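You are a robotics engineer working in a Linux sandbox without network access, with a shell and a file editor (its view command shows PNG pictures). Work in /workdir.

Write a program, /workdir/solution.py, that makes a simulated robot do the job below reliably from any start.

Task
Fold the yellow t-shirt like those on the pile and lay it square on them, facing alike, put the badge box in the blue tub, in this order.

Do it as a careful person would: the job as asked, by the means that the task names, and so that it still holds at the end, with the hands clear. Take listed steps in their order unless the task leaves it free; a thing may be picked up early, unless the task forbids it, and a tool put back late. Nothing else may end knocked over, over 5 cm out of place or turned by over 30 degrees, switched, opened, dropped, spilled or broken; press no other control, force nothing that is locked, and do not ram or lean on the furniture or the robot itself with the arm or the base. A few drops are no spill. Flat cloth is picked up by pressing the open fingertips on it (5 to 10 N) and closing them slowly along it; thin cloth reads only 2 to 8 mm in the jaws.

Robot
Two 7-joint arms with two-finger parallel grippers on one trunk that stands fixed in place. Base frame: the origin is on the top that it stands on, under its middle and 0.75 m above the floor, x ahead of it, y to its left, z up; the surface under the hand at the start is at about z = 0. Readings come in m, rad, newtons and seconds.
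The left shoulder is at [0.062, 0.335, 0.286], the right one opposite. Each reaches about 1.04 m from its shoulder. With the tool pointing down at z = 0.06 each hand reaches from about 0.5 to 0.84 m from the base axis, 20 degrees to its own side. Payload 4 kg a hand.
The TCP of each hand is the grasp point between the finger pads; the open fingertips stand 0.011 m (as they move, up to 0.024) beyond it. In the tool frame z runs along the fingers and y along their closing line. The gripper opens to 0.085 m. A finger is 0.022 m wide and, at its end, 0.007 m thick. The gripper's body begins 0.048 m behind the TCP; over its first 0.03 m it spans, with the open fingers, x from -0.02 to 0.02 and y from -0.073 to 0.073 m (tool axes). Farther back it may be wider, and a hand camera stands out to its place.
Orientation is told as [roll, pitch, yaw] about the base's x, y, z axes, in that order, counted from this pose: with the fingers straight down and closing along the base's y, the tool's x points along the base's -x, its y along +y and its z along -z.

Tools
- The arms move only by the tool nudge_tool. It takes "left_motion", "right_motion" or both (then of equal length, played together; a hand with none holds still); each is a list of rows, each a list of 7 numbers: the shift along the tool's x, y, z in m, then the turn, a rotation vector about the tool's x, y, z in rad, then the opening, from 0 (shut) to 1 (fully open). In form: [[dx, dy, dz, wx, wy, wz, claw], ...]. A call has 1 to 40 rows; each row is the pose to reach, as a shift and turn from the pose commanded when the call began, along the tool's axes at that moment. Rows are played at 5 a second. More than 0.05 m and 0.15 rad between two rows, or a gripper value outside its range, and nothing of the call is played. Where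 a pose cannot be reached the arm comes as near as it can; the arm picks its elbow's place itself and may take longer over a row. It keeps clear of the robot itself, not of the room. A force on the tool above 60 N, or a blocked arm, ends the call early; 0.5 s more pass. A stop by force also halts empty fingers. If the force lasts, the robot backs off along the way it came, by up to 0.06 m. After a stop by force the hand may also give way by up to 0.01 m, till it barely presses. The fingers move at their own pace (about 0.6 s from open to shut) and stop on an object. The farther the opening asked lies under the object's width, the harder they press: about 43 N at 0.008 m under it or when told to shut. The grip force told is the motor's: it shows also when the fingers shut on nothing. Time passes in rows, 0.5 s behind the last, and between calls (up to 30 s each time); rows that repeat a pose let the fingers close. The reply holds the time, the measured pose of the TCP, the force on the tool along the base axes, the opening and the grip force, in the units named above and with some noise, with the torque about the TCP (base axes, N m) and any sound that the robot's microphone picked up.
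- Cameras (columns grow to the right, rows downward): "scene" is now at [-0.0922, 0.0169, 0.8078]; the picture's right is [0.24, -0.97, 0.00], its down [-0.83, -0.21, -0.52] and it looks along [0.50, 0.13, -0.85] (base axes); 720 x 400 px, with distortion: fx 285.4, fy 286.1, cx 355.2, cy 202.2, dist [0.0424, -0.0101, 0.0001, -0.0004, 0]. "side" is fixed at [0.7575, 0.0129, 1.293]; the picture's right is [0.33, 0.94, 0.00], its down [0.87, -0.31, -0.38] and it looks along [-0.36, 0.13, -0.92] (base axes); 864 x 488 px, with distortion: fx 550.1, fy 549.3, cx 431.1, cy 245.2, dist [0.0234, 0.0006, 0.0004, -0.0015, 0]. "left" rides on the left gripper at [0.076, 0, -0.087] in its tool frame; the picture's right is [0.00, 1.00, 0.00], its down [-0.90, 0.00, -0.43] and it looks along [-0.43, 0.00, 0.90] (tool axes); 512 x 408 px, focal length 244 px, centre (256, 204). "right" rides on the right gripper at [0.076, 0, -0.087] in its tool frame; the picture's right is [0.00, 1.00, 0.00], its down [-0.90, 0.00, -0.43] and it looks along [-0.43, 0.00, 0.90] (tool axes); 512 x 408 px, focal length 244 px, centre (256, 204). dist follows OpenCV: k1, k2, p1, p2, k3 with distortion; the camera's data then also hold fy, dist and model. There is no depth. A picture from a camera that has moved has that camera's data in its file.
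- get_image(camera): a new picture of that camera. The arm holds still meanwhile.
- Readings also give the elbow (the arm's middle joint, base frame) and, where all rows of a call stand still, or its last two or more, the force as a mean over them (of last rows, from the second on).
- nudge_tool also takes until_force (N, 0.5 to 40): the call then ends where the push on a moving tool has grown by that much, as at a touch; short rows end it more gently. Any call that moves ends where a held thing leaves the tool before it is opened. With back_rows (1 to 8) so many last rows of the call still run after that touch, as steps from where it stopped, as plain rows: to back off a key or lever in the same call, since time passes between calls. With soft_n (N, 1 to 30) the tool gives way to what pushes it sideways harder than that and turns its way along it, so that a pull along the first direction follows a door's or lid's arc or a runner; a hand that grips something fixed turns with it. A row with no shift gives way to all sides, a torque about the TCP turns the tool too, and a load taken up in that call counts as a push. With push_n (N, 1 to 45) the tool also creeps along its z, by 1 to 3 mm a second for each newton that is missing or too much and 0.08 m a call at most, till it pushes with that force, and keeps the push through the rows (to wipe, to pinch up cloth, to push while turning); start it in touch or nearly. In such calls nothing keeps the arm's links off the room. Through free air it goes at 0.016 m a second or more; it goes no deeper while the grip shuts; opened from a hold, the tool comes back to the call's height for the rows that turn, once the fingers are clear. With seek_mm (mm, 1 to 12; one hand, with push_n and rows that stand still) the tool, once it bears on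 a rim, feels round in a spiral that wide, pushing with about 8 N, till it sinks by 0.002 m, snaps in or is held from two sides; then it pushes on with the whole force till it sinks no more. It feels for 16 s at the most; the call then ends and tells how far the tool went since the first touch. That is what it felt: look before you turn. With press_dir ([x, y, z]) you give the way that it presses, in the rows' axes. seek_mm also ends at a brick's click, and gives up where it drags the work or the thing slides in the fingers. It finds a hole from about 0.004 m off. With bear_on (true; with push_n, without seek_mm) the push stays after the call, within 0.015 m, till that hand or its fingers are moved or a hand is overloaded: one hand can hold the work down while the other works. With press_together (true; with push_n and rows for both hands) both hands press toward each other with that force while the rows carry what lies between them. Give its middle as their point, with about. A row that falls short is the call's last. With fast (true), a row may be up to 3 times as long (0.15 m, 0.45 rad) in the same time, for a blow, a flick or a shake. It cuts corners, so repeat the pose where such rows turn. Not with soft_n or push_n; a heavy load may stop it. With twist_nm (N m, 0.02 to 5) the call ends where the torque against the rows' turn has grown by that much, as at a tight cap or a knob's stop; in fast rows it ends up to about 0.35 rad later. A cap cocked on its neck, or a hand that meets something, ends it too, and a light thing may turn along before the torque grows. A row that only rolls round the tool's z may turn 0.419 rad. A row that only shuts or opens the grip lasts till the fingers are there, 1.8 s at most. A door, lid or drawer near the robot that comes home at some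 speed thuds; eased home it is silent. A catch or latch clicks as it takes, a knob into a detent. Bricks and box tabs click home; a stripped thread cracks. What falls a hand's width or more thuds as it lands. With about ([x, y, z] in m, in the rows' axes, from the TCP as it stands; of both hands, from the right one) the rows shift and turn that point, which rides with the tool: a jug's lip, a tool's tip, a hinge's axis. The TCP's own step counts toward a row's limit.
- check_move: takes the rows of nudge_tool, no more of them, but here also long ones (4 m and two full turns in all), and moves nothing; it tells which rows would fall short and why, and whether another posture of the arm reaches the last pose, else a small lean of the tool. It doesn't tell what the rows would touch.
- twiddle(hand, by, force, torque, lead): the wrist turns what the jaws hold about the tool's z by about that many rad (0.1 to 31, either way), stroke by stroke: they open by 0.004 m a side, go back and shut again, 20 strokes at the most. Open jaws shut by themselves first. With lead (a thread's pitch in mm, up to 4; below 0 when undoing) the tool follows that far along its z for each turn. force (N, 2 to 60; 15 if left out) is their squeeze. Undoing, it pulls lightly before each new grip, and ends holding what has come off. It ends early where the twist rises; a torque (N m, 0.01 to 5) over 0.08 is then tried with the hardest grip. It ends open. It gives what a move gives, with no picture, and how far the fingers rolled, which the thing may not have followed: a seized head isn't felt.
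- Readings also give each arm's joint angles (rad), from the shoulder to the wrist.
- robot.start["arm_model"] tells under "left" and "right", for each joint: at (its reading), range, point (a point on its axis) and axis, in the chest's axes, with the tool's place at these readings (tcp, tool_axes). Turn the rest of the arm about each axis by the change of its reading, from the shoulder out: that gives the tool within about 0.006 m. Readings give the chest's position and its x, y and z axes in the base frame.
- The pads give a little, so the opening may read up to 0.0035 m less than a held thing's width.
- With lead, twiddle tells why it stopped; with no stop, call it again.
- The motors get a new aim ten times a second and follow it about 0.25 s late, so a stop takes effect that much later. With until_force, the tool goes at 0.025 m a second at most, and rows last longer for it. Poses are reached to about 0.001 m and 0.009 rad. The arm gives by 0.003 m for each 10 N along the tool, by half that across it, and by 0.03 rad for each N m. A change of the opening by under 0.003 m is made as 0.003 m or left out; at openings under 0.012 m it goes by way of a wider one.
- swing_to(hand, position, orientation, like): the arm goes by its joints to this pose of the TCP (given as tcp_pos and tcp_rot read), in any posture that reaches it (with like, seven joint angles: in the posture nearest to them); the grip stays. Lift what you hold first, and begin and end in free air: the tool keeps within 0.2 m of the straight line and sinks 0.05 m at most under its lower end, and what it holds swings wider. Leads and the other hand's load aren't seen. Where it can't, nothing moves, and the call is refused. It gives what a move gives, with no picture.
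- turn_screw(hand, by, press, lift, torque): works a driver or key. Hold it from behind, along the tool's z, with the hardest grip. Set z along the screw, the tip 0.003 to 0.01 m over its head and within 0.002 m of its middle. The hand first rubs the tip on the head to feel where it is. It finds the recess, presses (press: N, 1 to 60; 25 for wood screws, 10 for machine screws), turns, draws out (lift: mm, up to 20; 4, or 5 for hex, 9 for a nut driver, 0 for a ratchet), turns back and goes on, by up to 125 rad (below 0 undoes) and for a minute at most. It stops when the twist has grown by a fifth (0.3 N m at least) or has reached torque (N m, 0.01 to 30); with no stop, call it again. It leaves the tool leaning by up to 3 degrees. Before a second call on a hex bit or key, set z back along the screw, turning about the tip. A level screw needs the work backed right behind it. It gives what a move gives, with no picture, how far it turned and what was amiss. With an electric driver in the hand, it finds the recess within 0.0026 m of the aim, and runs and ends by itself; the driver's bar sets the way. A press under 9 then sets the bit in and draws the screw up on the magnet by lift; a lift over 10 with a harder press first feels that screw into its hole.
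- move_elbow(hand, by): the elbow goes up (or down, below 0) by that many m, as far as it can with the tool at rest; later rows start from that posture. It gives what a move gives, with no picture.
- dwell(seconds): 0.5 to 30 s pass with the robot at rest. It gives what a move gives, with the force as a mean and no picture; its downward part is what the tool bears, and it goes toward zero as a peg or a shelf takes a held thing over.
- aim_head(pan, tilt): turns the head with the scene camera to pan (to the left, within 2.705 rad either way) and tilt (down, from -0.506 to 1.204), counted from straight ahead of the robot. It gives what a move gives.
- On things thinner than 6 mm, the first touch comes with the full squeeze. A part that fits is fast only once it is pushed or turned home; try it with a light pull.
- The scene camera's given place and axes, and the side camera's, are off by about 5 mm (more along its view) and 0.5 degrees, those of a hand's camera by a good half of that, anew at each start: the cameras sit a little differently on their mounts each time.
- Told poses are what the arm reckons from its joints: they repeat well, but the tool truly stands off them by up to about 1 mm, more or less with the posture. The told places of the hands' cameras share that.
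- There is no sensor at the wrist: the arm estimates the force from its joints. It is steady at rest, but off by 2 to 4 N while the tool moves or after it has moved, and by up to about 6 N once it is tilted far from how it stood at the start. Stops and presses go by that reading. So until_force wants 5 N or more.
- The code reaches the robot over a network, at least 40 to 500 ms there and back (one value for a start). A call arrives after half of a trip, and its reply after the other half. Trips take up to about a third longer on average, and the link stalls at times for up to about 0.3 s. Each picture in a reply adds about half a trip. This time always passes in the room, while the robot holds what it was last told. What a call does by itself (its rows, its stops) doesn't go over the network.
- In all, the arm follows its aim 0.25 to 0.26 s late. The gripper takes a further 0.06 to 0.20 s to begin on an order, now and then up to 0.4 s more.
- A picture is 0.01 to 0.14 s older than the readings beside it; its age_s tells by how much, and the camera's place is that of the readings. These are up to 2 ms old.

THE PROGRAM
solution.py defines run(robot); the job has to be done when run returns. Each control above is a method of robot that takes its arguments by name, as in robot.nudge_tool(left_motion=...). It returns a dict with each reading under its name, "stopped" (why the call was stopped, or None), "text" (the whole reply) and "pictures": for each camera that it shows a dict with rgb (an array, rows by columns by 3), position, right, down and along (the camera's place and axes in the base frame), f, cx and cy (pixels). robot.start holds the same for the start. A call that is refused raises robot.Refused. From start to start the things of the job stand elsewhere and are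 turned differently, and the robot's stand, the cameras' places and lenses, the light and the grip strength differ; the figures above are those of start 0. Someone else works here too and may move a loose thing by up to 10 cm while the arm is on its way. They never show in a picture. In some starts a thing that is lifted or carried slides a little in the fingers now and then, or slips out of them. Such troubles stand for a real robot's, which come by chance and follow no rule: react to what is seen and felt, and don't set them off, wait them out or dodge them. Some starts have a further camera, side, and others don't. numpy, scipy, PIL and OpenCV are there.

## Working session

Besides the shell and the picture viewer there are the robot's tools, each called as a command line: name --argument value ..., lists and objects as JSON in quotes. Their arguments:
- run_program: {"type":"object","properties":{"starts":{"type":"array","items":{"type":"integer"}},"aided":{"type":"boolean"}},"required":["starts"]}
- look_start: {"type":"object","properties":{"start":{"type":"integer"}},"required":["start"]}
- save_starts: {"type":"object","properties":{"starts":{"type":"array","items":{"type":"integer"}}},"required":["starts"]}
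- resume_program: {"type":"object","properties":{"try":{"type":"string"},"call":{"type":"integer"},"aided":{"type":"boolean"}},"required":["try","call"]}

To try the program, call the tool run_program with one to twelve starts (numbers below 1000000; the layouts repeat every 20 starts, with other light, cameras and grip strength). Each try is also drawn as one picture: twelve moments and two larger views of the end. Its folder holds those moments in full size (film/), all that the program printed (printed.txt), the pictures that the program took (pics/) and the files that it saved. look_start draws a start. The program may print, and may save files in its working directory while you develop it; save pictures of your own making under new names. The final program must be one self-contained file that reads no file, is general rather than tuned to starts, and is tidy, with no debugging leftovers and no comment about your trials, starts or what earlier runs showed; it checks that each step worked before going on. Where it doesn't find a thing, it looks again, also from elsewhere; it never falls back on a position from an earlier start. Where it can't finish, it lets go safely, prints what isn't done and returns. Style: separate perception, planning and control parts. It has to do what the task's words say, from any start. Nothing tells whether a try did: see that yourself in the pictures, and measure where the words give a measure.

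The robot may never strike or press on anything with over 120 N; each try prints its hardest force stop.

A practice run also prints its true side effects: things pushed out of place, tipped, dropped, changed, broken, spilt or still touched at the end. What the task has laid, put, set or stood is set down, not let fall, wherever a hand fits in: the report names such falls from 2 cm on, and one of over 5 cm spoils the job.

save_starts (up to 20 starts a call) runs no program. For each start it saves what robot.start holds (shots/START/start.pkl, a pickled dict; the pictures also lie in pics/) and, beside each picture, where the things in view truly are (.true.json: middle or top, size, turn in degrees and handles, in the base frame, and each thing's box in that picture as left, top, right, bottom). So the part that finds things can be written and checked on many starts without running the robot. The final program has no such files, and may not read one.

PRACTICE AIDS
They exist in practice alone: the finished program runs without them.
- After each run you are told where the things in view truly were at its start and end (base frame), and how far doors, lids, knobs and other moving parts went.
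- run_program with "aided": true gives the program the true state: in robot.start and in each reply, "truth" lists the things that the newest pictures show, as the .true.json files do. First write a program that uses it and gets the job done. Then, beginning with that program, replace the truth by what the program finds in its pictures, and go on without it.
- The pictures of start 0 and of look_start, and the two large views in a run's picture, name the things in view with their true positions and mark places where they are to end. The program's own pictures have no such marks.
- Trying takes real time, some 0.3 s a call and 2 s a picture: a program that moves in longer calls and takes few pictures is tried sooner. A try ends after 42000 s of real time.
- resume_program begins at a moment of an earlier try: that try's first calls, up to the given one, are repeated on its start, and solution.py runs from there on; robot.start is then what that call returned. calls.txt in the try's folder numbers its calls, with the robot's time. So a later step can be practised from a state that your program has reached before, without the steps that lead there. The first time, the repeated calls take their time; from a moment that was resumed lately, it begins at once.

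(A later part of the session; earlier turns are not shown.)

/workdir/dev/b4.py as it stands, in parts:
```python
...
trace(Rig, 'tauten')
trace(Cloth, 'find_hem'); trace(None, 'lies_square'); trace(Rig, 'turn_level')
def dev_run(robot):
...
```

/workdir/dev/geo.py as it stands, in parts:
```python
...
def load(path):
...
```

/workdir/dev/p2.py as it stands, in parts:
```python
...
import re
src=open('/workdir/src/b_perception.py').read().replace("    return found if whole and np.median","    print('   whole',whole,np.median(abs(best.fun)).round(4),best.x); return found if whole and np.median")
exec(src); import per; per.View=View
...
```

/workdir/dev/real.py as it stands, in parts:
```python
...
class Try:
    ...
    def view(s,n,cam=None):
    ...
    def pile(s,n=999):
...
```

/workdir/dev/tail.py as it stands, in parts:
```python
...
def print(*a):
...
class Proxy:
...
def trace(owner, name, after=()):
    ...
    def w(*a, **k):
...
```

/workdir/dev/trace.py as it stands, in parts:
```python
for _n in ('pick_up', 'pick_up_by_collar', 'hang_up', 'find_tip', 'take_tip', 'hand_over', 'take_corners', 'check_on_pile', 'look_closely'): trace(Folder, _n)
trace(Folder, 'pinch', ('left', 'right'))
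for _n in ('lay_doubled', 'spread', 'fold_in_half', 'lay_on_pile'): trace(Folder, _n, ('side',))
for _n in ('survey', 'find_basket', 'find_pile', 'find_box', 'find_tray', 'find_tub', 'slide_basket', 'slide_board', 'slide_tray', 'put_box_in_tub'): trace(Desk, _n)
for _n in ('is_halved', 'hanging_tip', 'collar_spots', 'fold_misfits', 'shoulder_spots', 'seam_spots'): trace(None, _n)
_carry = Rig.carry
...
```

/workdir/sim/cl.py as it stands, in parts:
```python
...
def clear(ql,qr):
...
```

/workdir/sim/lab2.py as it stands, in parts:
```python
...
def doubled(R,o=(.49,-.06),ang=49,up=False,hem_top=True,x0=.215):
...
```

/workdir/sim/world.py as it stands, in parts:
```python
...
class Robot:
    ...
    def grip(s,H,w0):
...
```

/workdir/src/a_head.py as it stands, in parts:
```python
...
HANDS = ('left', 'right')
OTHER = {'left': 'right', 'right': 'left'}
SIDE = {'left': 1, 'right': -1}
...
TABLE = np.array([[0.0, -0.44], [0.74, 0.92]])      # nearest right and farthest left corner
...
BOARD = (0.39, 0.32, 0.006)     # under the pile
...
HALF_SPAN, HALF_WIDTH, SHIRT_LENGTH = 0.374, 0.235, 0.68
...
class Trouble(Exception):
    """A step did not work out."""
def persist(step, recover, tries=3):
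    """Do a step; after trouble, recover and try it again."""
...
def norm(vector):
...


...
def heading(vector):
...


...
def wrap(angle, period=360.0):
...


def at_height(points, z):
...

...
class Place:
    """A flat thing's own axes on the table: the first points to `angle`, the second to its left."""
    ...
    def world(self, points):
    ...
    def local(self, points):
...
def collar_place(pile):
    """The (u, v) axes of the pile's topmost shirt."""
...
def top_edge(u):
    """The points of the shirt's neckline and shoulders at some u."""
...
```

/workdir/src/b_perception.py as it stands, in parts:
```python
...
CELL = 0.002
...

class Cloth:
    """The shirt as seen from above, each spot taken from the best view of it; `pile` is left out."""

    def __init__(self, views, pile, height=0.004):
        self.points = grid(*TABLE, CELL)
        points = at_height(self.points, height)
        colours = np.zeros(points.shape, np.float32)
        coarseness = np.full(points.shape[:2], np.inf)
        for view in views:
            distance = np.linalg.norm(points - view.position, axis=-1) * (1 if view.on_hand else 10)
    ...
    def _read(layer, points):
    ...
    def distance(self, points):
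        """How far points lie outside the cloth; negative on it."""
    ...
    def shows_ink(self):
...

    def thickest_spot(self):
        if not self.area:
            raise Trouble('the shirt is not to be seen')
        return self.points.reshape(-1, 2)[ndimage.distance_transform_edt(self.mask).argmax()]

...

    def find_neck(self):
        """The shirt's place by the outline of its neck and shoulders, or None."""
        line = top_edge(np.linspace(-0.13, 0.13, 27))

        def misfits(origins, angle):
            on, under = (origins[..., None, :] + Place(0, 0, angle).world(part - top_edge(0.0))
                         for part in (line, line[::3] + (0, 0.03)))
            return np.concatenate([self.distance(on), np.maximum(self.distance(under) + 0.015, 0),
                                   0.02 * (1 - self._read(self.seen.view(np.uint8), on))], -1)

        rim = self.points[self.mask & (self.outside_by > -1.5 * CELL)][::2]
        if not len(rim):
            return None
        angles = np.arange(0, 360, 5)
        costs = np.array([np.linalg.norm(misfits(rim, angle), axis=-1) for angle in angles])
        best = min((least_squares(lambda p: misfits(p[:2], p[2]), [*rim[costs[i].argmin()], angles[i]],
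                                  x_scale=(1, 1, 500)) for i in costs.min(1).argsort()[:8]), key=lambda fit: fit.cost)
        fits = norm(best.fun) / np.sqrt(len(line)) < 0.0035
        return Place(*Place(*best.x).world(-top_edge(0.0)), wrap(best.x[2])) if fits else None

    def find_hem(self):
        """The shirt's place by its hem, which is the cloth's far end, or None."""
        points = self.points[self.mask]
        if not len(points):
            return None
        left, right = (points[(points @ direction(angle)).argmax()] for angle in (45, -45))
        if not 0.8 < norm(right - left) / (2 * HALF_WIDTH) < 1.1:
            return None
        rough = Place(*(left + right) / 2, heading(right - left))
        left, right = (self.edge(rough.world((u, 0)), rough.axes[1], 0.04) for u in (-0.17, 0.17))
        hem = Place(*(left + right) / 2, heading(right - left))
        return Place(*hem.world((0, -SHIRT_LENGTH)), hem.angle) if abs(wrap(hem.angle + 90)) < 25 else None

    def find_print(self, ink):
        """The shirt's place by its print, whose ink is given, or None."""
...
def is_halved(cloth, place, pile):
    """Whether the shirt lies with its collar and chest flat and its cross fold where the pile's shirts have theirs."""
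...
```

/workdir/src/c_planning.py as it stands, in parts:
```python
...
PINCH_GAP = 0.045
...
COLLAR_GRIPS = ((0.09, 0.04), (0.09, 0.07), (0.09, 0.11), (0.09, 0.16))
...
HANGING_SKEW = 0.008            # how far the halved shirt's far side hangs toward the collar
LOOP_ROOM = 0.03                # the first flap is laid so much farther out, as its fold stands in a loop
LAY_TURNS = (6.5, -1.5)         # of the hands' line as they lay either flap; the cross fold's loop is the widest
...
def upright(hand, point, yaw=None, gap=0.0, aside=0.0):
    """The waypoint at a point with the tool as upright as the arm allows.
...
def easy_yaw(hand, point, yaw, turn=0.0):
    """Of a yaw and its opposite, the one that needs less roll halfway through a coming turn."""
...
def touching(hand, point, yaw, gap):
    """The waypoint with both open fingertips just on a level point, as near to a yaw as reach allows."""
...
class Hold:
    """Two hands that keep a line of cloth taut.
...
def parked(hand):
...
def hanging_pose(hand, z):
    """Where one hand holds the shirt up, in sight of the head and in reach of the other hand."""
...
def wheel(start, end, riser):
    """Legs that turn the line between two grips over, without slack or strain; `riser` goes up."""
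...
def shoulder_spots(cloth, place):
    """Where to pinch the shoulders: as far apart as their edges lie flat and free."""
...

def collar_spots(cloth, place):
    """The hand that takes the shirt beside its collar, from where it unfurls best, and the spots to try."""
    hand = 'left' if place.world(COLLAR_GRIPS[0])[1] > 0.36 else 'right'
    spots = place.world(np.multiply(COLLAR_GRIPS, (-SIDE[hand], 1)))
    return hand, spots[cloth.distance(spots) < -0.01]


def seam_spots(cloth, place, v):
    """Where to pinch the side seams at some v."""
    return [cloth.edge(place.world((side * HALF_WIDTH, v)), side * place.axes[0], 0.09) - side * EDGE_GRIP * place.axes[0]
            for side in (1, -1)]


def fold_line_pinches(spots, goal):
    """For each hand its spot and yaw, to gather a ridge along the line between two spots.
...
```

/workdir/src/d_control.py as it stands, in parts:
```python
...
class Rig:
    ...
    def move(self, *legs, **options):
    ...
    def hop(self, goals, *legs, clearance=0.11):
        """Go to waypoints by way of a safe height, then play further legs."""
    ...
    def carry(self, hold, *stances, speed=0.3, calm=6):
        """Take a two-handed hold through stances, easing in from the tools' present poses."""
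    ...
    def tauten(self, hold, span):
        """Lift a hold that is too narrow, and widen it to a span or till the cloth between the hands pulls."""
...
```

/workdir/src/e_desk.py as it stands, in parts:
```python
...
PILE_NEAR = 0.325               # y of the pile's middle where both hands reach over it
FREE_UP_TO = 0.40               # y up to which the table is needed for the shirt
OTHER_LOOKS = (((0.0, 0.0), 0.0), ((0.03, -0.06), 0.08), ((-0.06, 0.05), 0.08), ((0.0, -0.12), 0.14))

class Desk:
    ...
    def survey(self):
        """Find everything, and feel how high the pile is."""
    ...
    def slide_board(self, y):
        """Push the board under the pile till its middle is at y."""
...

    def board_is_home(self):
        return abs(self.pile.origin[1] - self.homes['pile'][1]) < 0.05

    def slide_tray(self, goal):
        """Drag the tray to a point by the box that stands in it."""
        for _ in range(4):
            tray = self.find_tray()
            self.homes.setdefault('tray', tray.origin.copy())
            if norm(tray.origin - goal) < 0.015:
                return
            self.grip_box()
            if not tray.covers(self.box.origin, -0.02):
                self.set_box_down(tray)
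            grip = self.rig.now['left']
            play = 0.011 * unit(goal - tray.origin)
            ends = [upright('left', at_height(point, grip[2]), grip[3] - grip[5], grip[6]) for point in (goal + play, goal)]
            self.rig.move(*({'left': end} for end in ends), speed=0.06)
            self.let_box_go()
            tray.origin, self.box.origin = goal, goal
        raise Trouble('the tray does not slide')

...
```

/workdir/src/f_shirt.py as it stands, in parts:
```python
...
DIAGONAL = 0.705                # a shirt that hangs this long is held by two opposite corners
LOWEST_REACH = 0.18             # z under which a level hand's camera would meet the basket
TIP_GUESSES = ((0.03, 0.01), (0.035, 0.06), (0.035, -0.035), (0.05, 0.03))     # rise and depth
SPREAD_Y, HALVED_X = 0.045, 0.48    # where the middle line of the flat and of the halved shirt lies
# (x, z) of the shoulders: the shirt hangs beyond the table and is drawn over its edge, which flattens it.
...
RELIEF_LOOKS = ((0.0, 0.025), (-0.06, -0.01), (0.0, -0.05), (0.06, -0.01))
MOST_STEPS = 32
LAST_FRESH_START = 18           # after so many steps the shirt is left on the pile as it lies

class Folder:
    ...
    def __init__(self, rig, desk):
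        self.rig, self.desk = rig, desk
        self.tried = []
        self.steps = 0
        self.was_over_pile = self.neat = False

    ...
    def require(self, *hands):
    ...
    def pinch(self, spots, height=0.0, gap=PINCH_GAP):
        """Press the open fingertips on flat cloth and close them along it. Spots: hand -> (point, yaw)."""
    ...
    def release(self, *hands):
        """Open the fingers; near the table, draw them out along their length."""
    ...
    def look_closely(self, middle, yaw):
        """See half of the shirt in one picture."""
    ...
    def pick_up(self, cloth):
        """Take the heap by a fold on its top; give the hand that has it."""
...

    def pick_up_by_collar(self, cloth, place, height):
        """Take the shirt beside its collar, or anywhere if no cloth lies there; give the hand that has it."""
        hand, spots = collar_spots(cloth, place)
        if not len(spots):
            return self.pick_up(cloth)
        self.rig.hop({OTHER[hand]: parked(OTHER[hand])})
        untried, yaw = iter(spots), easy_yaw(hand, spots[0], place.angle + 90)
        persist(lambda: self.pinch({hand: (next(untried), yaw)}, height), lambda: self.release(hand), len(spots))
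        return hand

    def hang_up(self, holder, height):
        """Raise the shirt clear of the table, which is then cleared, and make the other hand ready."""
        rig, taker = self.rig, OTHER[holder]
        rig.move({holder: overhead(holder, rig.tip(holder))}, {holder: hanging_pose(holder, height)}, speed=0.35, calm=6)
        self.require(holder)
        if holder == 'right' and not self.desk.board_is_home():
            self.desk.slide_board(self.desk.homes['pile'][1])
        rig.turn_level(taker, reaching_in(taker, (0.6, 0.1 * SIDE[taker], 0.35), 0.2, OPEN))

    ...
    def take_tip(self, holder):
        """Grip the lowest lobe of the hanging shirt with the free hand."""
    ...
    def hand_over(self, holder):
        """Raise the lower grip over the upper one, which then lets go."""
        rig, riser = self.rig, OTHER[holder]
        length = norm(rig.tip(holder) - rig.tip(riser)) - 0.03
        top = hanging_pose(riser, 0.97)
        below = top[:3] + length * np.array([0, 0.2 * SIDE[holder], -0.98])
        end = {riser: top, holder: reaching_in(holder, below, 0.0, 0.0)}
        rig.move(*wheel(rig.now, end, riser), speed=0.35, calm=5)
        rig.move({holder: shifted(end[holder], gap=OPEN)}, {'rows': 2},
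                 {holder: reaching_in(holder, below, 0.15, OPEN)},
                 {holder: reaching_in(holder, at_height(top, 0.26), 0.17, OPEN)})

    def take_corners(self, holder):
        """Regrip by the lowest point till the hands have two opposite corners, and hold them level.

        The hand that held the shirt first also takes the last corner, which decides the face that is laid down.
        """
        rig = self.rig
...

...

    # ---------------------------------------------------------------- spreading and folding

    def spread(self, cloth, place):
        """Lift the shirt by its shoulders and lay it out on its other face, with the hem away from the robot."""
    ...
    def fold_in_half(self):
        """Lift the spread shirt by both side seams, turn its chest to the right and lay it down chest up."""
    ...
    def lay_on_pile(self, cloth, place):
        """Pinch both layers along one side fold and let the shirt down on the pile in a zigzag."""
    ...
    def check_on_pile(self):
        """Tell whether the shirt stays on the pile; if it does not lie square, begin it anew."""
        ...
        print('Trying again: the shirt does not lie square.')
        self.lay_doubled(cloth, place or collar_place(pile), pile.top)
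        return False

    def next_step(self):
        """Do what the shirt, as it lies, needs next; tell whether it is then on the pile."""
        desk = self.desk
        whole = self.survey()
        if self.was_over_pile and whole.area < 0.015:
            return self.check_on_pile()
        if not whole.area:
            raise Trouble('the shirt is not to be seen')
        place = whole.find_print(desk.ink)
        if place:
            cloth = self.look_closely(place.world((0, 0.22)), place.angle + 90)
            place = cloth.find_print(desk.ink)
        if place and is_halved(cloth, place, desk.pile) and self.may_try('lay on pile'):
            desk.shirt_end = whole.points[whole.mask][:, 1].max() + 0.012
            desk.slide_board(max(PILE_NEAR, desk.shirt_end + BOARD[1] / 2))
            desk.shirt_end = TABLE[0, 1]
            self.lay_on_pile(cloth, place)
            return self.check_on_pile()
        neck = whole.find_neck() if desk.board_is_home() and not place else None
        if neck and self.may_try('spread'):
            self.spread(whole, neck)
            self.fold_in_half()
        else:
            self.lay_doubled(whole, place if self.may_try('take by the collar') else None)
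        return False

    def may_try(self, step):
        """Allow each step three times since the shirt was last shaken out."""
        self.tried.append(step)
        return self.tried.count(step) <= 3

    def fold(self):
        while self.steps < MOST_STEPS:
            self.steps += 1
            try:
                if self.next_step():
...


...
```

View /workdir/sim/v.png

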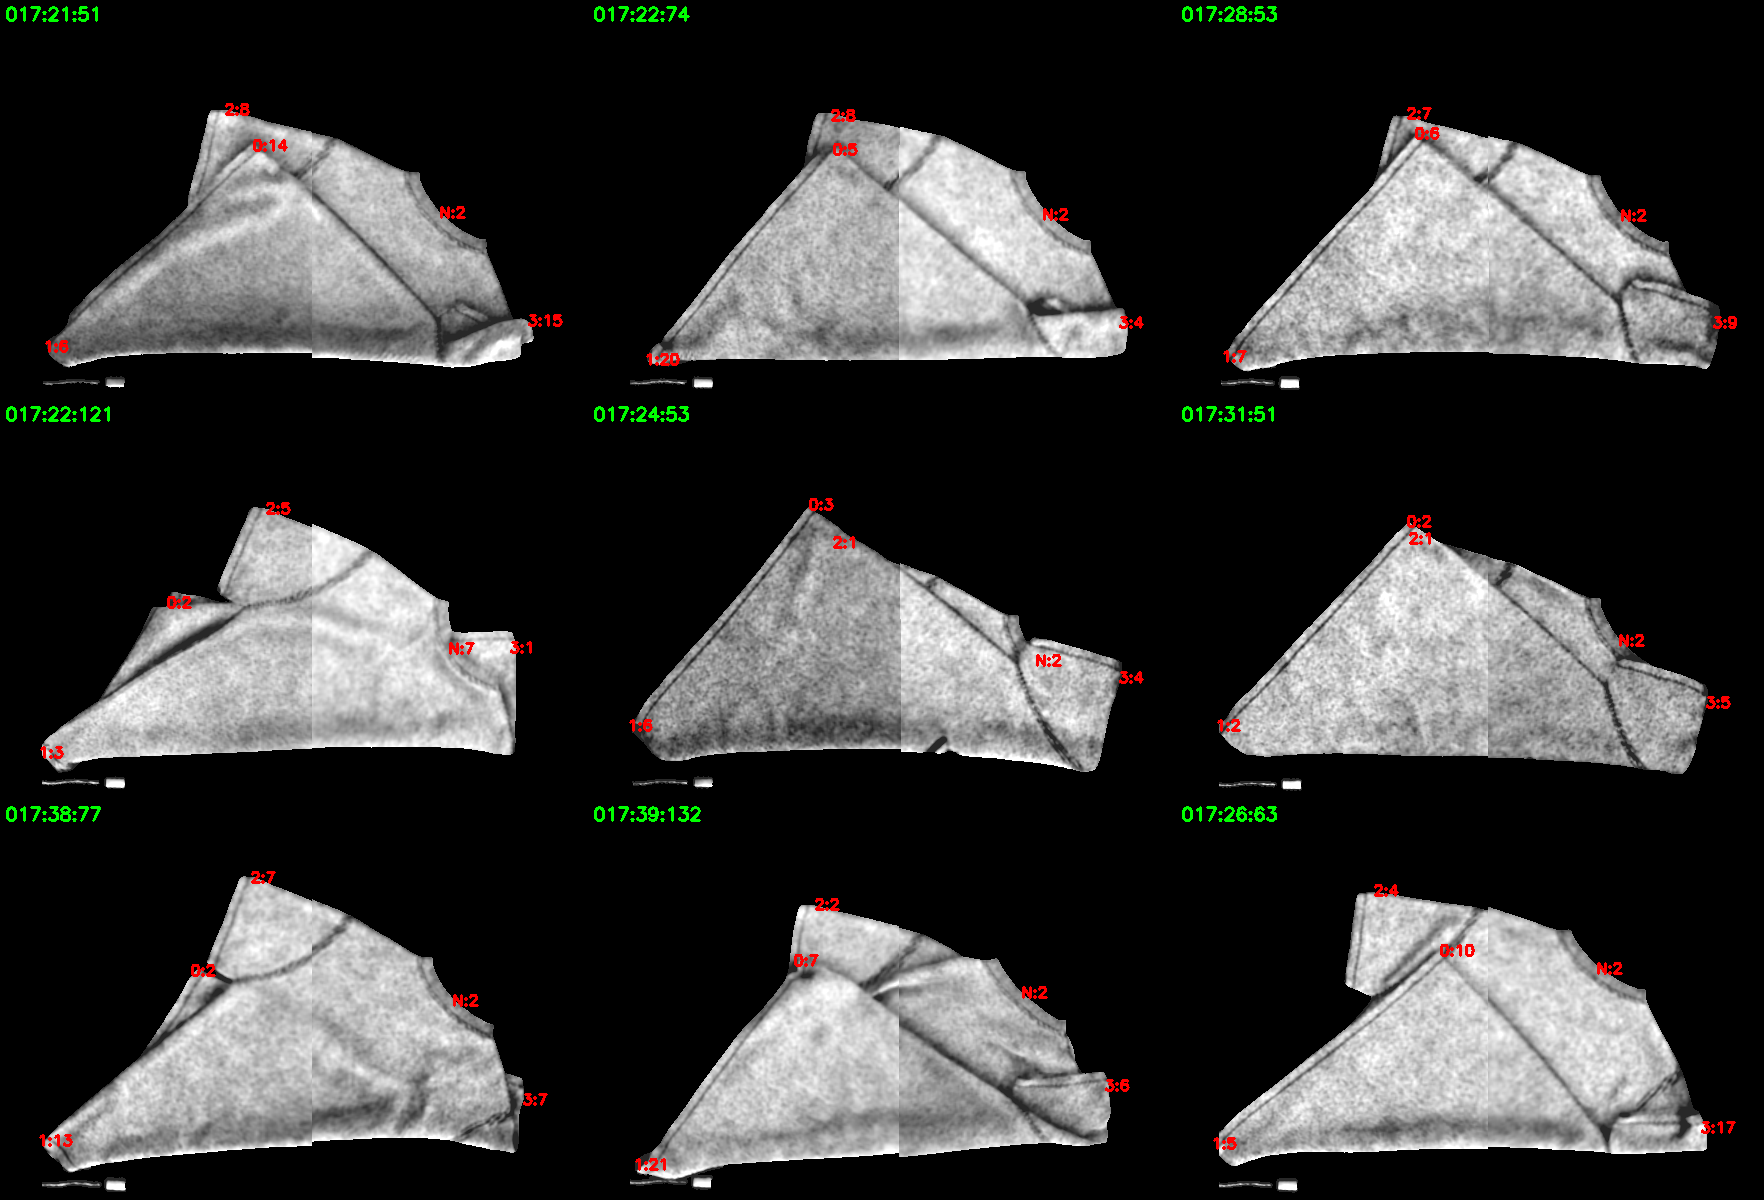

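```bash
cd /workdir; python3 - <<'EOF'
import re
def sub(f, a, b):
    s=open(f).read(); assert s.count(a)==1,(f,a,s.count(a)); open(f,'w').write(s.replace(a,b))
A,B,C,D,E,F=['src/'+n for n in ('a_head.py','b_perception.py','c_planning.py','d_control.py','e_desk.py','f_shirt.py')]

# ---- perception
sub(B,'''class Cloth:
    """The shirt as seen from above''','''NECK_CLEAR = 0.225              # from a doubled shirt's fold to its neck, if both shoulders are to be free


def corner_spot(points, corner):
    """Where to pinch a corner of the cloth that covers these points."""
    return points[np.linalg.norm(points - corner, axis=1) < 0.05].mean(0)


class Cloth:
    """The shirt as seen from above''')
sub(B,'''    def thickest_spot(self):''','''    def within(self, zone):
        return self.points[self.mask & ((self.points > zone[0]) & (self.points < zone[1])).all(-1)]

    def thickest_spot(self):''')
s=open(B).read()
a=s.index("    def find_neck(self):"); b=s.index("    def find_hem(self):")
s=s[:a]+'''    def find_fold(self, zone):
        """The spots at the left and the right end of a shirt that lies doubled across a zone, or None."""
        points = self.within(zone)
        if len(points) < 3:
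            return None
        corners = max(combinations(cv2.convexHull(np.float32(points))[:, 0], 2), key=lambda pair: norm(pair[0] - pair[1]))
        right, left = sorted((corner_spot(points, corner) for corner in corners), key=lambda spot: spot[1])
        return (left, right) if 0.64 < norm(left - right) < 0.8 and abs(heading(left - right) - 90) < 25 else None

    def find_neck(self, fold):
        """A doubled shirt's place by the outline of its neck and shoulders, or None if they do not lie free."""
        line = top_edge(np.linspace(-0.13, 0.13, 27))

        def misfits(origins, angle):
            on, under = (origins[..., None, :] + Place(0, 0, angle).world(part - top_edge(0.0))
                         for part in (line, line[::3] + (0, 0.03)))
            return np.concatenate([self.distance(on), np.maximum(self.distance(under) + 0.015, 0),
                                   0.02 * (1 - self._read(self.seen.view(np.uint8), on))], -1)

        rim = self.points[self.mask & (self.outside_by > -1.5 * CELL)][::2]
        angles = np.arange(20, 161, 4)
        costs = np.array([np.linalg.norm(misfits(rim, angle), axis=-1) for angle in angles])
        best = min((least_squares(lambda p: misfits(p[:2], p[2]), [*rim[costs[i].argmin()], angles[i]],
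                                  x_scale=(1, 1, 500)) for i in costs.min(1).argsort()[:8]), key=lambda fit: fit.cost)
        fits = norm(best.fun) / np.sqrt(len(line)) < 0.0035
        free = Place(*fold[0], heading(fold[1] - fold[0])).local(best.x[:2])[1] > NECK_CLEAR
        return Place(*Place(*best.x).world(-top_edge(0.0)), wrap(best.x[2])) if fits and free else None

'''+s[b:]
open(B,'w').write(s)

# ---- planning
sub(C,'LOOP_ROOM = 0.03                #','LOOP_ROOM = 0.026               #')
s=open(C).read()
a=s.index("def collar_spots(cloth, place):"); b=s.index("def seam_spots(")
s=s[:a]+'''def collar_grip(cloth, place):
    """Hand, spots and yaw to take the shirt beside its collar, from where it unfurls best, or None."""
    hand = 'left' if place.world(COLLAR_GRIPS[0])[1] > 0.36 else 'right'
    spots = place.world(np.multiply(COLLAR_GRIPS, (-SIDE[hand], 1)))
    spots = spots[cloth.distance(spots) < -0.01]
    return (hand, spots, place.angle + 90) if len(spots) else None


def sleeve_grip(cloth, place, zone):
    """Hand, spots and yaw to take the sleeve by which a shirt with its print up is turned over, or None."""
    tip, hem = place.world([top_edge(-HALF_SPAN), (HALF_WIDTH, SHIRT_LENGTH)])
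    points = cloth.within(zone)
    points = points[np.linalg.norm(points - tip, axis=1) < 0.12]
    if not len(points):
        return None
    corner = points[np.linalg.norm(points - hem, axis=1).argmax()]
    return ('left', [corner_spot(points, corner)], heading(hem - tip)) if norm(corner - tip) < 0.08 else None


def end_grips(cloth, fold):
    """Hand, spots and yaw for each end of a doubled shirt; the broader one, which is the sleeve's, comes first."""
    def bulk(grip):
        return (np.linalg.norm(cloth.points[cloth.mask] - grip[1], axis=1) < 0.25).sum()

    return sorted(((hand, [spot], heading(fold[0] - fold[1])) for hand, spot in zip(HANDS, fold)), key=bulk, reverse=True)


'''+s[b:]
open(C,'w').write(s)

# ---- desk
sub(E,'''OTHER_LOOKS = ''','''FREE_FROM = 0.195               # x from which on the fingers are clear of what lies round the arms' feet
OTHER_LOOKS = ''')
sub(E,'''    def slide_tray(self, goal):''','''    def free_zone(self):
        """The part of the table between the basket and the board."""
        return np.array([(FREE_FROM, self.basket.corners()[:, 1].max() + 0.005),
                         (TABLE[1, 0], self.pile.origin[1] - BOARD[1] / 2)])

    def slide_tray(self, goal):''')

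# ---- shirt
sub(F,'''SPREAD_Y, HALVED_X''','''DOUBLING = ((0.73, 0.155, 0.5, 90), (0.225, 0.155, 0.015, 90))     # stances that lay the shirt doubled
DOUBLED_SPAN = 0.73             # between the hands then
DOUBLED_AREA = 0.17             # it covers less if it is wound round its fold
SPREAD_Y, HALVED_X''')
sub(F,'''MOST_STEPS = 32
LAST_FRESH_START = 18 ''','''MOST_STEPS = 40
LAST_FRESH_START = 26 ''')
sub(F,'''        self.steps = 0
''','''        self.steps = self.tangles = 0
''')
s=open(F).read()
a=s.index("    def pick_up_by_collar("); b=s.index("    def hang_up(")
s=s[:a]+'''    def pick_up_at(self, hand, spots, yaw, height=0.0):
        """Pinch the shirt at the first of some spots that gives a hold; give the hand that has it."""
        self.rig.hop({OTHER[hand]: parked(OTHER[hand])})
        untried, yaw = iter(spots), easy_yaw(hand, spots[0], yaw)
        persist(lambda: self.pinch({hand: (next(untried), yaw)}, height), lambda: self.release(hand), len(spots))
        return hand

'''+s[b:]
a=s.index("    def take_corners("); b=s.index("    # ---------------------------------------------------------------- spreading")
s=s[:a]+'''    def take_corners(self, holder, has_corner):
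        """Regrip by the lowest point till the hands have two opposite corners, and hold them level.

        Which hand has which corner decides the face that is laid down, so the regrips come in pairs.
        """
        rig = self.rig
        for regrips in range(int(has_corner), 6):
            self.take_tip(holder)
            length = norm(rig.tip('left') - rig.tip('right'))
            if regrips % 2 and length > DIAGONAL - 0.012 * (regrips - 1):
                break
            self.hand_over(holder)
            holder = OTHER[holder]
        else:
            raise Trouble('the shirt does not unfurl')
        y = DOUBLING[0][1]
        end = {hand: upright(hand, (0.70, y + SIDE[hand] * length / 2, 0.55), 90.0 * SIDE[hand]) for hand in HANDS}
        rig.move(*wheel(rig.now, end, OTHER[holder]), speed=0.35, calm=5)
        self.require(*HANDS)

    def lay_doubled(self, holder, height=HIGHEST_HOLD, has_corner=False):
        """Hang the shirt up, take it by two corners and lay it doubled along that diagonal, which bares the shoulders."""
        self.hang_up(holder, height)
        self.tried.clear()
        self.take_corners(holder, has_corner)
        self.rig.carry(Hold(self.rig.now), *DOUBLING, calm=3)
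        self.release(*HANDS)

    def shake_out(self, cloth, place, fold=None, height=0.0):
        """Take the shirt by the best spot that shows and lay it doubled. Its place and its fold may be unknown."""
        sleeve = place and sleeve_grip(cloth, place, self.desk.free_zone())
        collar = place and collar_grip(cloth, place)
        if sleeve and self.may_try('take by a sleeve', 2):
            return self.lay_doubled(self.pick_up_at(*sleeve), has_corner=True)
        if collar and self.may_try('take by the collar'):
            return self.lay_doubled(self.pick_up_at(*collar, height))
        if fold:
            end = (*end_grips(cloth, fold), None)[self.tangles % 3]     # by turns, so that no tangle lasts
            self.tangles += 1
            if end:
                return self.lay_doubled(self.pick_up_at(*end), has_corner=True)
        return self.lay_doubled(self.pick_up(cloth), HIGHEST_HOLD - 0.12)

    def stretch(self, fold):
        """Lift the doubled shirt by its very ends and lay it down again, which draws its neck away from the fold."""
        rig, (x, y, z, line) = self.rig, DOUBLING[0]
        self.pinch(fold_line_pinches(fold, line))
        hold = Hold(rig.now)
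        rig.carry(hold, (0.45, y, 0.28, line), (x, y, z - 0.04, line))
        rig.tauten(hold, DOUBLED_SPAN)
        self.require(*HANDS)
        rig.carry(hold, *DOUBLING, calm=3)
        self.release(*HANDS)

'''+s[b:]
a=s.index("    def next_step(self):"); b=s.index("    def fold(self):")
s=s[:a]+'''    def next_step(self):
        """Do what the shirt, as it lies, needs next; tell whether it is then on the pile."""
        desk = self.desk
        whole = self.survey()
        if self.was_over_pile and whole.area < 0.015:
            return self.check_on_pile()
        if not whole.area:
            raise Trouble('the shirt is not to be seen')
        place = whole.find_print(desk.ink)
        if place and abs(place.angle) < 35:
            cloth = self.look_closely(place.world((0, 0.22)), place.angle + 90)
            place = cloth.find_print(desk.ink)
            if place and is_halved(cloth, place, desk.pile) and self.may_try('lay on pile'):
                desk.bring_pile_up_to(whole.points[whole.mask][:, 1].max() + 0.012)
                self.lay_on_pile(cloth, place)
                return self.check_on_pile()
        fold = whole.find_fold(desk.free_zone()) if desk.board_is_home() else None
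        neck = whole.find_neck(fold) if fold else None
        if neck and whole.shows_ink():
            place = place or neck
        if neck and not place and self.may_try('spread'):
            self.spread(whole, neck)
            self.fold_in_half()
        elif fold and not place and whole.area > DOUBLED_AREA and self.may_try('stretch', 2):
            self.stretch(fold)
        else:
            self.shake_out(whole, place, fold)
        return False

    def may_try(self, step, times=3):
        """Allow a step only so many times since the shirt was last shaken out."""
        self.tried.append(step)
        return self.tried.count(step) <= times

'''+s[b:]
open(F,'w').write(s)
sub(F,'''        self.lay_doubled(cloth, place or collar_place(pile), pile.top)
''','''        self.shake_out(cloth, place or collar_place(pile), height=pile.top)
''')
sub(F,'''LOWEST_REACH = 0.18 ''','''HIGHEST_HOLD = 0.97             # z from which it hangs clear of everything at its full length
LOWEST_REACH = 0.18 ''')
sub(F,'top = hanging_pose(riser, 0.97)','top = hanging_pose(riser, HIGHEST_HOLD)')
sub(E,'''    def board_is_home(self):''','''    def bring_pile_up_to(self, shirt_end):
        """Slide the board to where both hands reach over it, but not onto the shirt, which ends at some y."""
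        self.shirt_end = shirt_end
        try:
            self.slide_board(max(PILE_NEAR, shirt_end + BOARD[1] / 2))
        finally:
            self.shirt_end = TABLE[0, 1]

    def board_is_home(self):''')
EOF
cd dev; cat > an25.py <<'EOF'
from real import *
import pickle,time
S=pickle.load(open('/workdir/keep/doubled.pkl','rb'))
zone=np.array([(0.185,-0.24),(0.74,0.57)])
def ok(hand,spot,yaw):
    try: w=touching(hand,at_height(spot,0.004),yaw,PINCH_GAP)
    except Trouble: return 'UNREACH'
    return f'{hand[0]}{np.round(spot,2)} dip{w[4]:.0f} roll{w[5]:.0f}'
for key,(d,t,ink) in S.items():
    c=Cloth.__new__(Cloth); c.__dict__=d; P=np.array(t['own_corners']+[t['neck']])[:,:2]
    nm=lambda q:f"{'0123N'[np.linalg.norm(P-q,axis=1).argmin()]}:{np.linalg.norm(P-q,axis=1).min():.2f}"
    fold=c.find_fold(zone); place=c.find_print(ink); neck=c.find_neck(fold) if fold else None
    out=f'{key} area {c.area:.3f} ink {c.ink.sum()*CELL**2:.4f} '
    if fold: out+=f'{nm(fold[0])} {nm(fold[1])} span {norm(fold[0]-fold[1]):.3f} clear {Place(*fold[0], heading(fold[1] - fold[0])).local(P[4])[1]:.3f} '
    if neck and c.shows_ink(): place=place or neck
    if neck and not place:
        sp=shoulder_spots(c,neck); out+='SPREAD '+str(neck.local(sp)[:,0])+' '.join(ok(h,*v) for h,v in fold_line_pinches(sp,90).items())
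    elif fold and not place and c.area>DOUBLED_AREA: out+='stretch '+' '.join(ok(h,*v) for h,v in fold_line_pinches(fold,90).items())
    elif place and sleeve_grip(c,place,zone):
        h,sp,y=sleeve_grip(c,place,zone); out+=f'SLEEVE {nm(sp[0])} '+ok(h,sp[0],easy_yaw(h,sp[0],y))
    elif place: out+='collar'
    elif fold: out+='end '+' | '.join(nm(sp[0])+' '+ok(h,sp[0],easy_yaw(h,sp[0],y)) for h,sp,y in end_grips(c,fold))
    else: out+='heap'
    print(out)
EOF
time python3 an25.py
```

```text
('015', 0, 55) area 0.197 ink 0.0001 1:0.04 3:0.02 span 0.686 clear 0.185 stretch l[0.21 0.48] dip112 roll0 r[ 0.35 -0.19] dip90 roll0
('015', 0, 104) area 0.157 ink 0.0000 1:0.03 3:0.03 span 0.718 clear 0.036 end 3:0.03 r[ 0.22 -0.21] dip115 roll0 | 1:0.03 l[0.2 0.5] dip106 roll0
('015', 0, 154) area 0.215 ink 0.0037 3:0.02 1:0.02 span 0.725 clear 0.278 SLEEVE 2:0.02 l[0.6  0.03] dip90 roll0
('015', 0, 185) area 0.138 ink 0.0000 2:0.03 0:0.03 span 0.714 clear 0.107 end 2:0.03 l[0.29 0.5 ] dip93 roll0 | 0:0.03 r[ 0.2  -0.21] dip114 roll0
('015', 0, 215) area 0.235 ink 0.0043 3:0.03 1:0.02 span 0.730 clear 0.317 SLEEVE 2:0.02 l[0.64 0.01] dip90 roll0
('015', 0, 252) area 0.127 ink 0.0000 2:0.05 0:0.03 span 0.716 clear -0.037 end 2:0.05 l[0.25 0.52] dip96 roll0 | 0:0.03 r[ 0.22 -0.19] dip110 roll0
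('015', 0, 288) area 0.201 ink 0.0000 3:0.03 1:0.03 span 0.734 clear 0.078 stretch l[0.34 0.5 ] dip90 roll0 r[ 0.2  -0.22] dip114 roll0
('015', 0, 326) area 0.199 ink 0.0007 3:0.03 1:0.03 span 0.724 clear 0.211 stretch l[0.23 0.51] dip101 roll0 r[ 0.2  -0.22] dip115 roll0
('015', 0, 374) area 0.167 ink 0.0000 2:0.03 0:0.04 span 0.720 clear -0.019 end 2:0.03 l[0.39 0.48] dip90 roll0 | 0:0.04 r[ 0.21 -0.22] dip113 roll0
('015', 0, 404) area 0.185 ink 0.0051 0:0.05 2:0.02 span 0.732 clear 0.172 collar
('015', 0, 435) area 0.208 ink 0.0000 1:0.04 N:0.14 span 0.708 clear 0.126 stretch l[0.23 0.52] dip98 roll0 r[ 0.21 -0.18] dip110 roll0
('015', 0, 463) area 0.166 ink 0.0027 0:0.04 2:0.03 span 0.741 clear 0.137 collar
('015', 0, 494) area 0.204 ink 0.0000 1:0.03 3:0.02 span 0.714 clear 0.209 stretch l[0.2 0.5] dip106 roll0 r[ 0.24 -0.21] dip111 roll0
('015', 1, 55) area 0.209 ink 0.0000 1:0.01 3:0.02 span 0.731 clear 0.254 SPREAD [ 0.19 -0.19]l[0.55 0.13] dip90 roll180 r[ 0.3  -0.16] dip90 roll0
('015', 1, 110) area 0.180 ink 0.0000 1:0.02 3:0.02 span 0.727 clear 0.145 stretch l[0.2 0.5] dip106 roll0 r[ 0.3  -0.22] dip104 roll0
('015', 1, 140) area 0.217 ink 0.0001 2:0.02 0:0.04 span 0.741 clear 0.316 SPREAD [ 0.19 -0.19]l[0.34 0.46] dip90 roll-180 r[0.58 0.16] dip78 roll0
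('015', 2, 53) area 0.204 ink 0.0000 1:0.02 3:0.03 span 0.733 clear 0.257 SPREAD [ 0.19 -0.19]l[0.55 0.14] dip90 roll180 r[ 0.31 -0.16] dip90 roll0
('015', 3, 65) area 0.150 ink 0.0001 1:0.03 3:0.04 span 0.708 clear 0.002 end 1:0.03 l[0.2  0.49] dip109 roll0 | 3:0.04 r[ 0.26 -0.22] dip111 roll0
('015', 3, 97) area 0.191 ink 0.0001 1:0.02 3:0.06 span 0.696 clear 0.158 stretch l[0.2 0.5] dip106 roll0 r[ 0.22 -0.19] dip112 roll0
('015', 4, 53) area 0.200 ink 0.0000 1:0.03 3:0.03 span 0.730 clear 0.263 SPREAD [ 0.19 -0.19]l[0.54 0.13] dip90 roll180 r[ 0.29 -0.16] dip91 roll0
('015', 11, 67) area 0.211 ink 0.0000 1:0.03 3:0.04 span 0.738 clear 0.286 SPREAD [ 0.19 -0.19]l[0.56 0.16] dip90 roll180 r[ 0.34 -0.15] dip90 roll0
('016', 5, 51) area 0.203 ink 0.0000 1:0.03 3:0.03 span 0.717 clear 0.243 SPREAD [ 0.19 -0.19]l[0.54 0.12] dip90 roll180 r[ 0.29 -0.16] dip93 roll0
('016', 6, 65) area 0.212 ink 0.0001 1:0.03 3:0.02 span 0.739 clear 0.273 SPREAD [ 0.19 -0.19]l[0.55 0.13] dip90 roll180 r[ 0.31 -0.16] dip90 roll0
('016', 7, 69) area 0.155 ink 0.0000 1:0.03 3:0.01 span 0.711 clear 0.002 end 1:0.03 l[0.24 0.52] dip98 roll0 | 3:0.01 r[ 0.22 -0.19] dip109 roll0
('016', 7, 99) area 0.183 ink 0.0000 1:0.03 3:0.02 span 0.704 clear 0.155 stretch l[0.21 0.5 ] dip104 roll0 r[ 0.21 -0.2 ] dip113 roll0
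('016', 8, 71) area 0.168 ink 0.0008 0:0.03 2:0.03 span 0.732 clear -0.019 end 2:0.03 r[ 0.24 -0.21] dip112 roll0 | 0:0.03 l[0.2  0.52] dip102 roll0
('016', 8, 119) area 0.189 ink 0.0002 0:0.03 N:0.05 span 0.710 clear 0.045 stretch l[0.22 0.53] dip99 roll0 r[ 0.25 -0.18] dip106 roll0
('016', 9, 51) area 0.193 ink 0.0000 1:0.03 3:0.03 span 0.726 clear 0.168 stretch l[0.2  0.52] dip103 roll-0 r[ 0.24 -0.2 ] dip111 roll-0
('016', 9, 99) area 0.204 ink 0.0045 3:0.03 1:0.05 span 0.690 clear 0.171 SLEEVE 2:0.02 l[0.62 0.03] dip90 roll0
('016', 9, 132) area 0.171 ink 0.0000 2:0.02 0:0.03 span 0.721 clear 0.161 stretch l[0.22 0.53] dip98 roll0 r[ 0.21 -0.19] dip112 roll0
('016', 10, 65) area 0.210 ink 0.0000 1:0.04 3:0.02 span 0.734 clear 0.271 SPREAD [ 0.19 -0.19]l[0.55 0.17] dip90 roll180 r[ 0.33 -0.14] dip90 roll0
('016', 12, 61) area 0.069 ink 0.0005 heap
('016', 12, 100) area 0.220 ink 0.0000 1:0.04 3:0.02 span 0.736 clear 0.312 SPREAD [ 0.19 -0.19]l[0.59 0.15] dip90 roll0 r[ 0.36 -0.15] dip90 roll0
('016', 13, 77) area 0.184 ink 0.0038 3:0.03 1:0.03 span 0.722 clear 0.235 SLEEVE 2:0.03 l[0.58 0.03] dip90 roll0
('016', 13, 120) area 0.168 ink 0.0000 2:0.03 0:0.02 span 0.713 clear 0.131 end 2:0.03 l[0.21 0.51] dip103 roll0 | 0:0.02 r[ 0.25 -0.2 ] dip109 roll0
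('016', 14, 51) area 0.218 ink 0.0001 1:0.03 3:0.04 span 0.691 clear 0.291 SPREAD [ 0.19 -0.19]l[0.55 0.16] dip90 roll180 r[ 0.32 -0.14] dip90 roll-0
('016', 15, 53) area 0.210 ink 0.0000 1:0.03 3:0.03 span 0.725 clear 0.299 SPREAD [ 0.19 -0.19]l[0.56 0.16] dip90 roll180 r[ 0.33 -0.15] dip90 roll0
('016', 16, 57) area 0.208 ink 0.0000 1:0.03 3:0.03 span 0.727 clear 0.256 SPREAD [ 0.19 -0.19]l[0.53 0.12] dip90 roll180 r[ 0.29 -0.17] dip94 roll0
('016', 17, 65) area 0.213 ink 0.0000 1:0.01 3:0.02 span 0.729 clear 0.283 SPREAD [ 0.19 -0.19]l[0.55 0.16] dip90 roll180 r[ 0.33 -0.15] dip90 roll0
('017', 20, 53) area 0.191 ink 0.0000 1:0.02 3:0.02 span 0.699 clear 0.242 SPREAD [ 0.19 -0.19]l[0.54 0.11] dip90 roll180 r[ 0.27 -0.17] dip95 roll-0
('017', 20, 178) area 0.222 ink 0.0000 1:0.03 3:0.02 span 0.696 clear 0.253 SPREAD [ 0.19 -0.19]l[0.57 0.11] dip90 roll180 r[ 0.32 -0.18] dip90 roll0
('017', 21, 51) area 0.193 ink 0.0000 1:0.03 3:0.03 span 0.725 clear 0.199 stretch l[0.21 0.52] dip102 roll0 r[ 0.22 -0.21] dip113 roll0
('017', 21, 194) area 0.252 ink 0.0063 3:0.03 1:0.03 span 0.733 clear 0.303 SLEEVE 2:0.03 l[0.67 0.06] dip90 roll0
('017', 22, 74) area 0.197 ink 0.0000 1:0.03 3:0.02 span 0.715 clear 0.173 stretch l[0.2 0.5] dip108 roll0 r[ 0.25 -0.22] dip112 roll0
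('017', 22, 121) area 0.187 ink 0.0000 1:0.03 3:0.02 span 0.726 clear 0.019 stretch l[0.2  0.53] dip102 roll0 r[ 0.36 -0.18] dip90 roll0
('017', 22, 153) area 0.228 ink 0.0051 0:0.02 2:0.02 span 0.742 clear 0.319 SLEEVE 2:0.02 l[ 0.23 -0.22] dip90 roll0
('017', 22, 190) area 0.208 ink 0.0006 1:0.02 3:0.02 span 0.734 clear -0.124 stretch l[0.21 0.52] dip104 roll-0 r[ 0.44 -0.17] dip90 roll-0
('017', 22, 220) area 0.200 ink 0.0000 0:0.03 N:0.03 span 0.713 clear 0.012 stretch l[0.23 0.53] dip98 roll0 r[ 0.2  -0.19] dip110 roll0
('017', 23, 67) area 0.206 ink 0.0000 1:0.02 3:0.03 span 0.712 clear 0.252 SPREAD [ 0.19 -0.19]l[0.54 0.15] dip90 roll180 r[ 0.3  -0.15] dip90 roll0
('017', 24, 53) area 0.192 ink 0.0000 1:0.03 3:0.03 span 0.738 clear 0.033 stretch l[0.23 0.52] dip100 roll-0 r[ 0.32 -0.21] dip94 roll0
('017', 24, 105) area 0.182 ink 0.0000 1:0.03 3:0.05 span 0.698 clear 0.104 stretch l[0.21 0.51] dip102 roll0 r[ 0.2  -0.19] dip111 roll0
('017', 24, 153) area 0.143 ink 0.0004 N:0.01 1:0.03 span 0.677 clear -0.008 end 1:0.03 r[ 0.23 -0.2 ] dip110 roll0 | N:0.01 l[0.21 0.48] dip109 roll0
('017', 24, 181) area 0.187 ink 0.0000 2:0.02 0:0.04 span 0.701 clear 0.213 stretch l[0.22 0.52] dip101 roll0 r[ 0.23 -0.18] dip108 roll0
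('017', 25, 136) area 0.198 ink 0.0000 1:0.04 3:0.02 span 0.729 clear 0.250 SPREAD [ 0.19 -0.19]l[0.54 0.13] dip90 roll180 r[ 0.28 -0.16] dip92 roll0
('017', 26, 63) area 0.212 ink 0.0000 1:0.03 3:0.02 span 0.732 clear 0.262 SPREAD [ 0.19 -0.19]l[0.55 0.14] dip90 roll180 r[ 0.31 -0.16] dip90 roll0
('017', 27, 77) area 0.115 ink 0.0000 0:0.02 2:0.03 span 0.713 clear 0.019 end 2:0.03 r[ 0.25 -0.22] dip112 roll0 | 0:0.02 l[0.21 0.49] dip108 roll0
('017', 27, 110) area 0.175 ink 0.0001 0:0.03 N:0.07 span 0.707 clear 0.061 stretch l[0.23 0.51] dip102 roll0 r[ 0.22 -0.2 ] dip112 roll0
('017', 27, 154) area 0.180 ink 0.0000 1:0.03 3:0.03 span 0.703 clear 0.177 stretch l[0.21 0.53] dip101 roll0 r[ 0.32 -0.17] dip90 roll0
('017', 27, 198) area 0.184 ink 0.0000 0:0.08 N:0.03 span 0.698 clear -0.022 stretch l[0.2 0.5] dip106 roll0 r[ 0.21 -0.2 ] dip113 roll-0
('017', 28, 53) area 0.194 ink 0.0000 1:0.03 3:0.03 span 0.733 clear 0.164 stretch l[0.2  0.51] dip104 roll0 r[ 0.26 -0.22] dip111 roll0
('017', 31, 51) area 0.189 ink 0.0000 1:0.03 3:0.03 span 0.733 clear 0.102 stretch l[0.23 0.52] dip98 roll0 r[ 0.28 -0.21] dip105 roll-0
('017', 31, 81) area 0.117 ink 0.0007 0:0.02 N:0.02 span 0.701 clear -0.023 end N:0.02 r[ 0.23 -0.18] dip107 roll0 | 0:0.02 l[0.23 0.52] dip100 roll0
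('017', 31, 148) area 0.226 ink 0.0000 1:0.03 3:0.03 span 0.709 clear 0.302 stretch l[0.23 0.51] dip100 roll0 r[ 0.22 -0.2 ] dip110 roll-0
('017', 31, 176) area 0.163 ink 0.0000 0:0.03 2:0.01 span 0.712 clear 0.101 end 2:0.01 r[ 0.21 -0.22] dip115 roll0 | 0:0.03 l[0.21 0.5 ] dip106 roll0
('017', 38, 77) area 0.203 ink 0.0000 1:0.03 3:0.03 span 0.723 clear 0.154 stretch l[0.21 0.52] dip102 roll0 r[ 0.29 -0.19] dip100 roll0
('017', 38, 161) area 0.168 ink 0.0029 1:0.03 N:0.02 span 0.658 clear -0.002 collar
('017', 38, 205) area 0.196 ink 0.0052 0:0.02 2:0.03 span 0.725 clear 0.214 collar
('017', 39, 81) area 0.222 ink 0.0052 0:0.03 2:0.03 span 0.742 clear 0.296 SLEEVE 2:0.03 l[ 0.23 -0.21] dip90 roll0
('017', 39, 132) area 0.195 ink 0.0000 1:0.04 3:0.02 span 0.703 clear 0.175 stretch l[0.2 0.5] dip107 roll0 r[ 0.29 -0.19] dip100 roll0
('017', 39, 166) area 0.206 ink 0.0046 3:0.02 1:0.03 span 0.716 clear 0.308 SLEEVE 2:0.03 l[ 0.6  -0.04] dip90 roll0
('017', 39, 201) area 0.235 ink 0.0000 2:0.03 0:0.03 span 0.732 clear 0.315 SPREAD [ 0.19 -0.19]l[0.34 0.47] dip90 roll-180 r[0.6  0.19] dip72 roll-0
real	0m39.633s
user	0m36.626s
sys	0m2.952s
```

```bash
cd /workdir; python3 - <<'EOF'
def sub(f, a, b):
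    s=open(f).read(); assert s.count(a)==1,(f,a,s.count(a)); open(f,'w').write(s.replace(a,b))
F='src/f_shirt.py'
sub(F,'(0.225, 0.155, 0.015, 90)','(0.235, 0.155, 0.015, 90)')
sub(F,"sleeve = place and sleeve_grip(","sleeve = place and self.desk.board_is_home() and sleeve_grip(")
T='dev/trace.py'
sub(T,"'pick_up_by_collar'","'pick_up_at', 'shake_out'")
sub(T,"('lay_doubled', 'spread'","('lay_doubled', 'stretch', 'spread'")
sub(T,"'collar_spots'","'collar_grip', 'sleeve_grip', 'end_grips'")
sub(T,"trace(Cloth, 'find_hem');","trace(Cloth, 'find_hem'); trace(Cloth, 'find_fold');")
EOF
ls sim; cat sim/devtest.py; nproc; free -g
```

```text
a.txt
a12.txt
a17.txt
b.txt
ck.sh
cl.py
cl2.py
cloth.py
devtest.py
devtest2.py
go.py
heaps
jit.py
kin.py
lab.py
lab2.py
mont.py
o
old_a_head.py
old_c_control.py
render.py
strip.py
strip2.py
t0.py
tops.py
two.sh
v.png
v1.png
v2.png
world.py
x0.py
x1.py
x2.py
x2b.py
x3.py
x4.py
x5.py
x6.py
y1.py
y2.py
y3.py
z1.py
z2.py
z3.py
z4.py
z5.py
z6.py
z7.py
"""run /workdir/solution.py (dev build) in the stand-in"""
import os,sys,shutil,runpy
os.environ['OMP_NUM_THREADS']=os.environ['OPENBLAS_NUM_THREADS']='1'
from world import *
cv2.setNumThreads(1)
n=int(sys.argv[1]); out=f'/workdir/sim/o/000_start{n}'; shutil.rmtree(out,ignore_errors=True); os.makedirs(out); os.chdir(out)
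R=Robot(n,out=out,**{'lb':.016,'comp':.03,**eval('dict('+','.join(sys.argv[2:])+')')})
g={'__name__':'sol'}; exec(compile(open('/workdir/solution.py').read(),'solution.py','exec'),g)
_ft=g['Folder'].take_tip
def _take_tip(self,holder):
    R.rehang(holder); R.idle(.4); return _ft(self,holder)
g['Folder'].take_tip=_take_tip
g['run'](R); print({k:(np.round(T.c-T.c0,3).tolist()) for k,T in R.th.items()},'sim',round(R.t),'awake',round(R.awake))
2
               total        used        free      shared  buff/cache   available
Mem:               3           0           2           0           0           3
Swap:              0           0           0Traceback (most recent call last):
  File "<stdin>", line 10, in <module>
  File "<stdin>", line 2, in sub
AssertionError: ('dev/trace.py', "trace(Cloth, 'find_hem');", 0)
```

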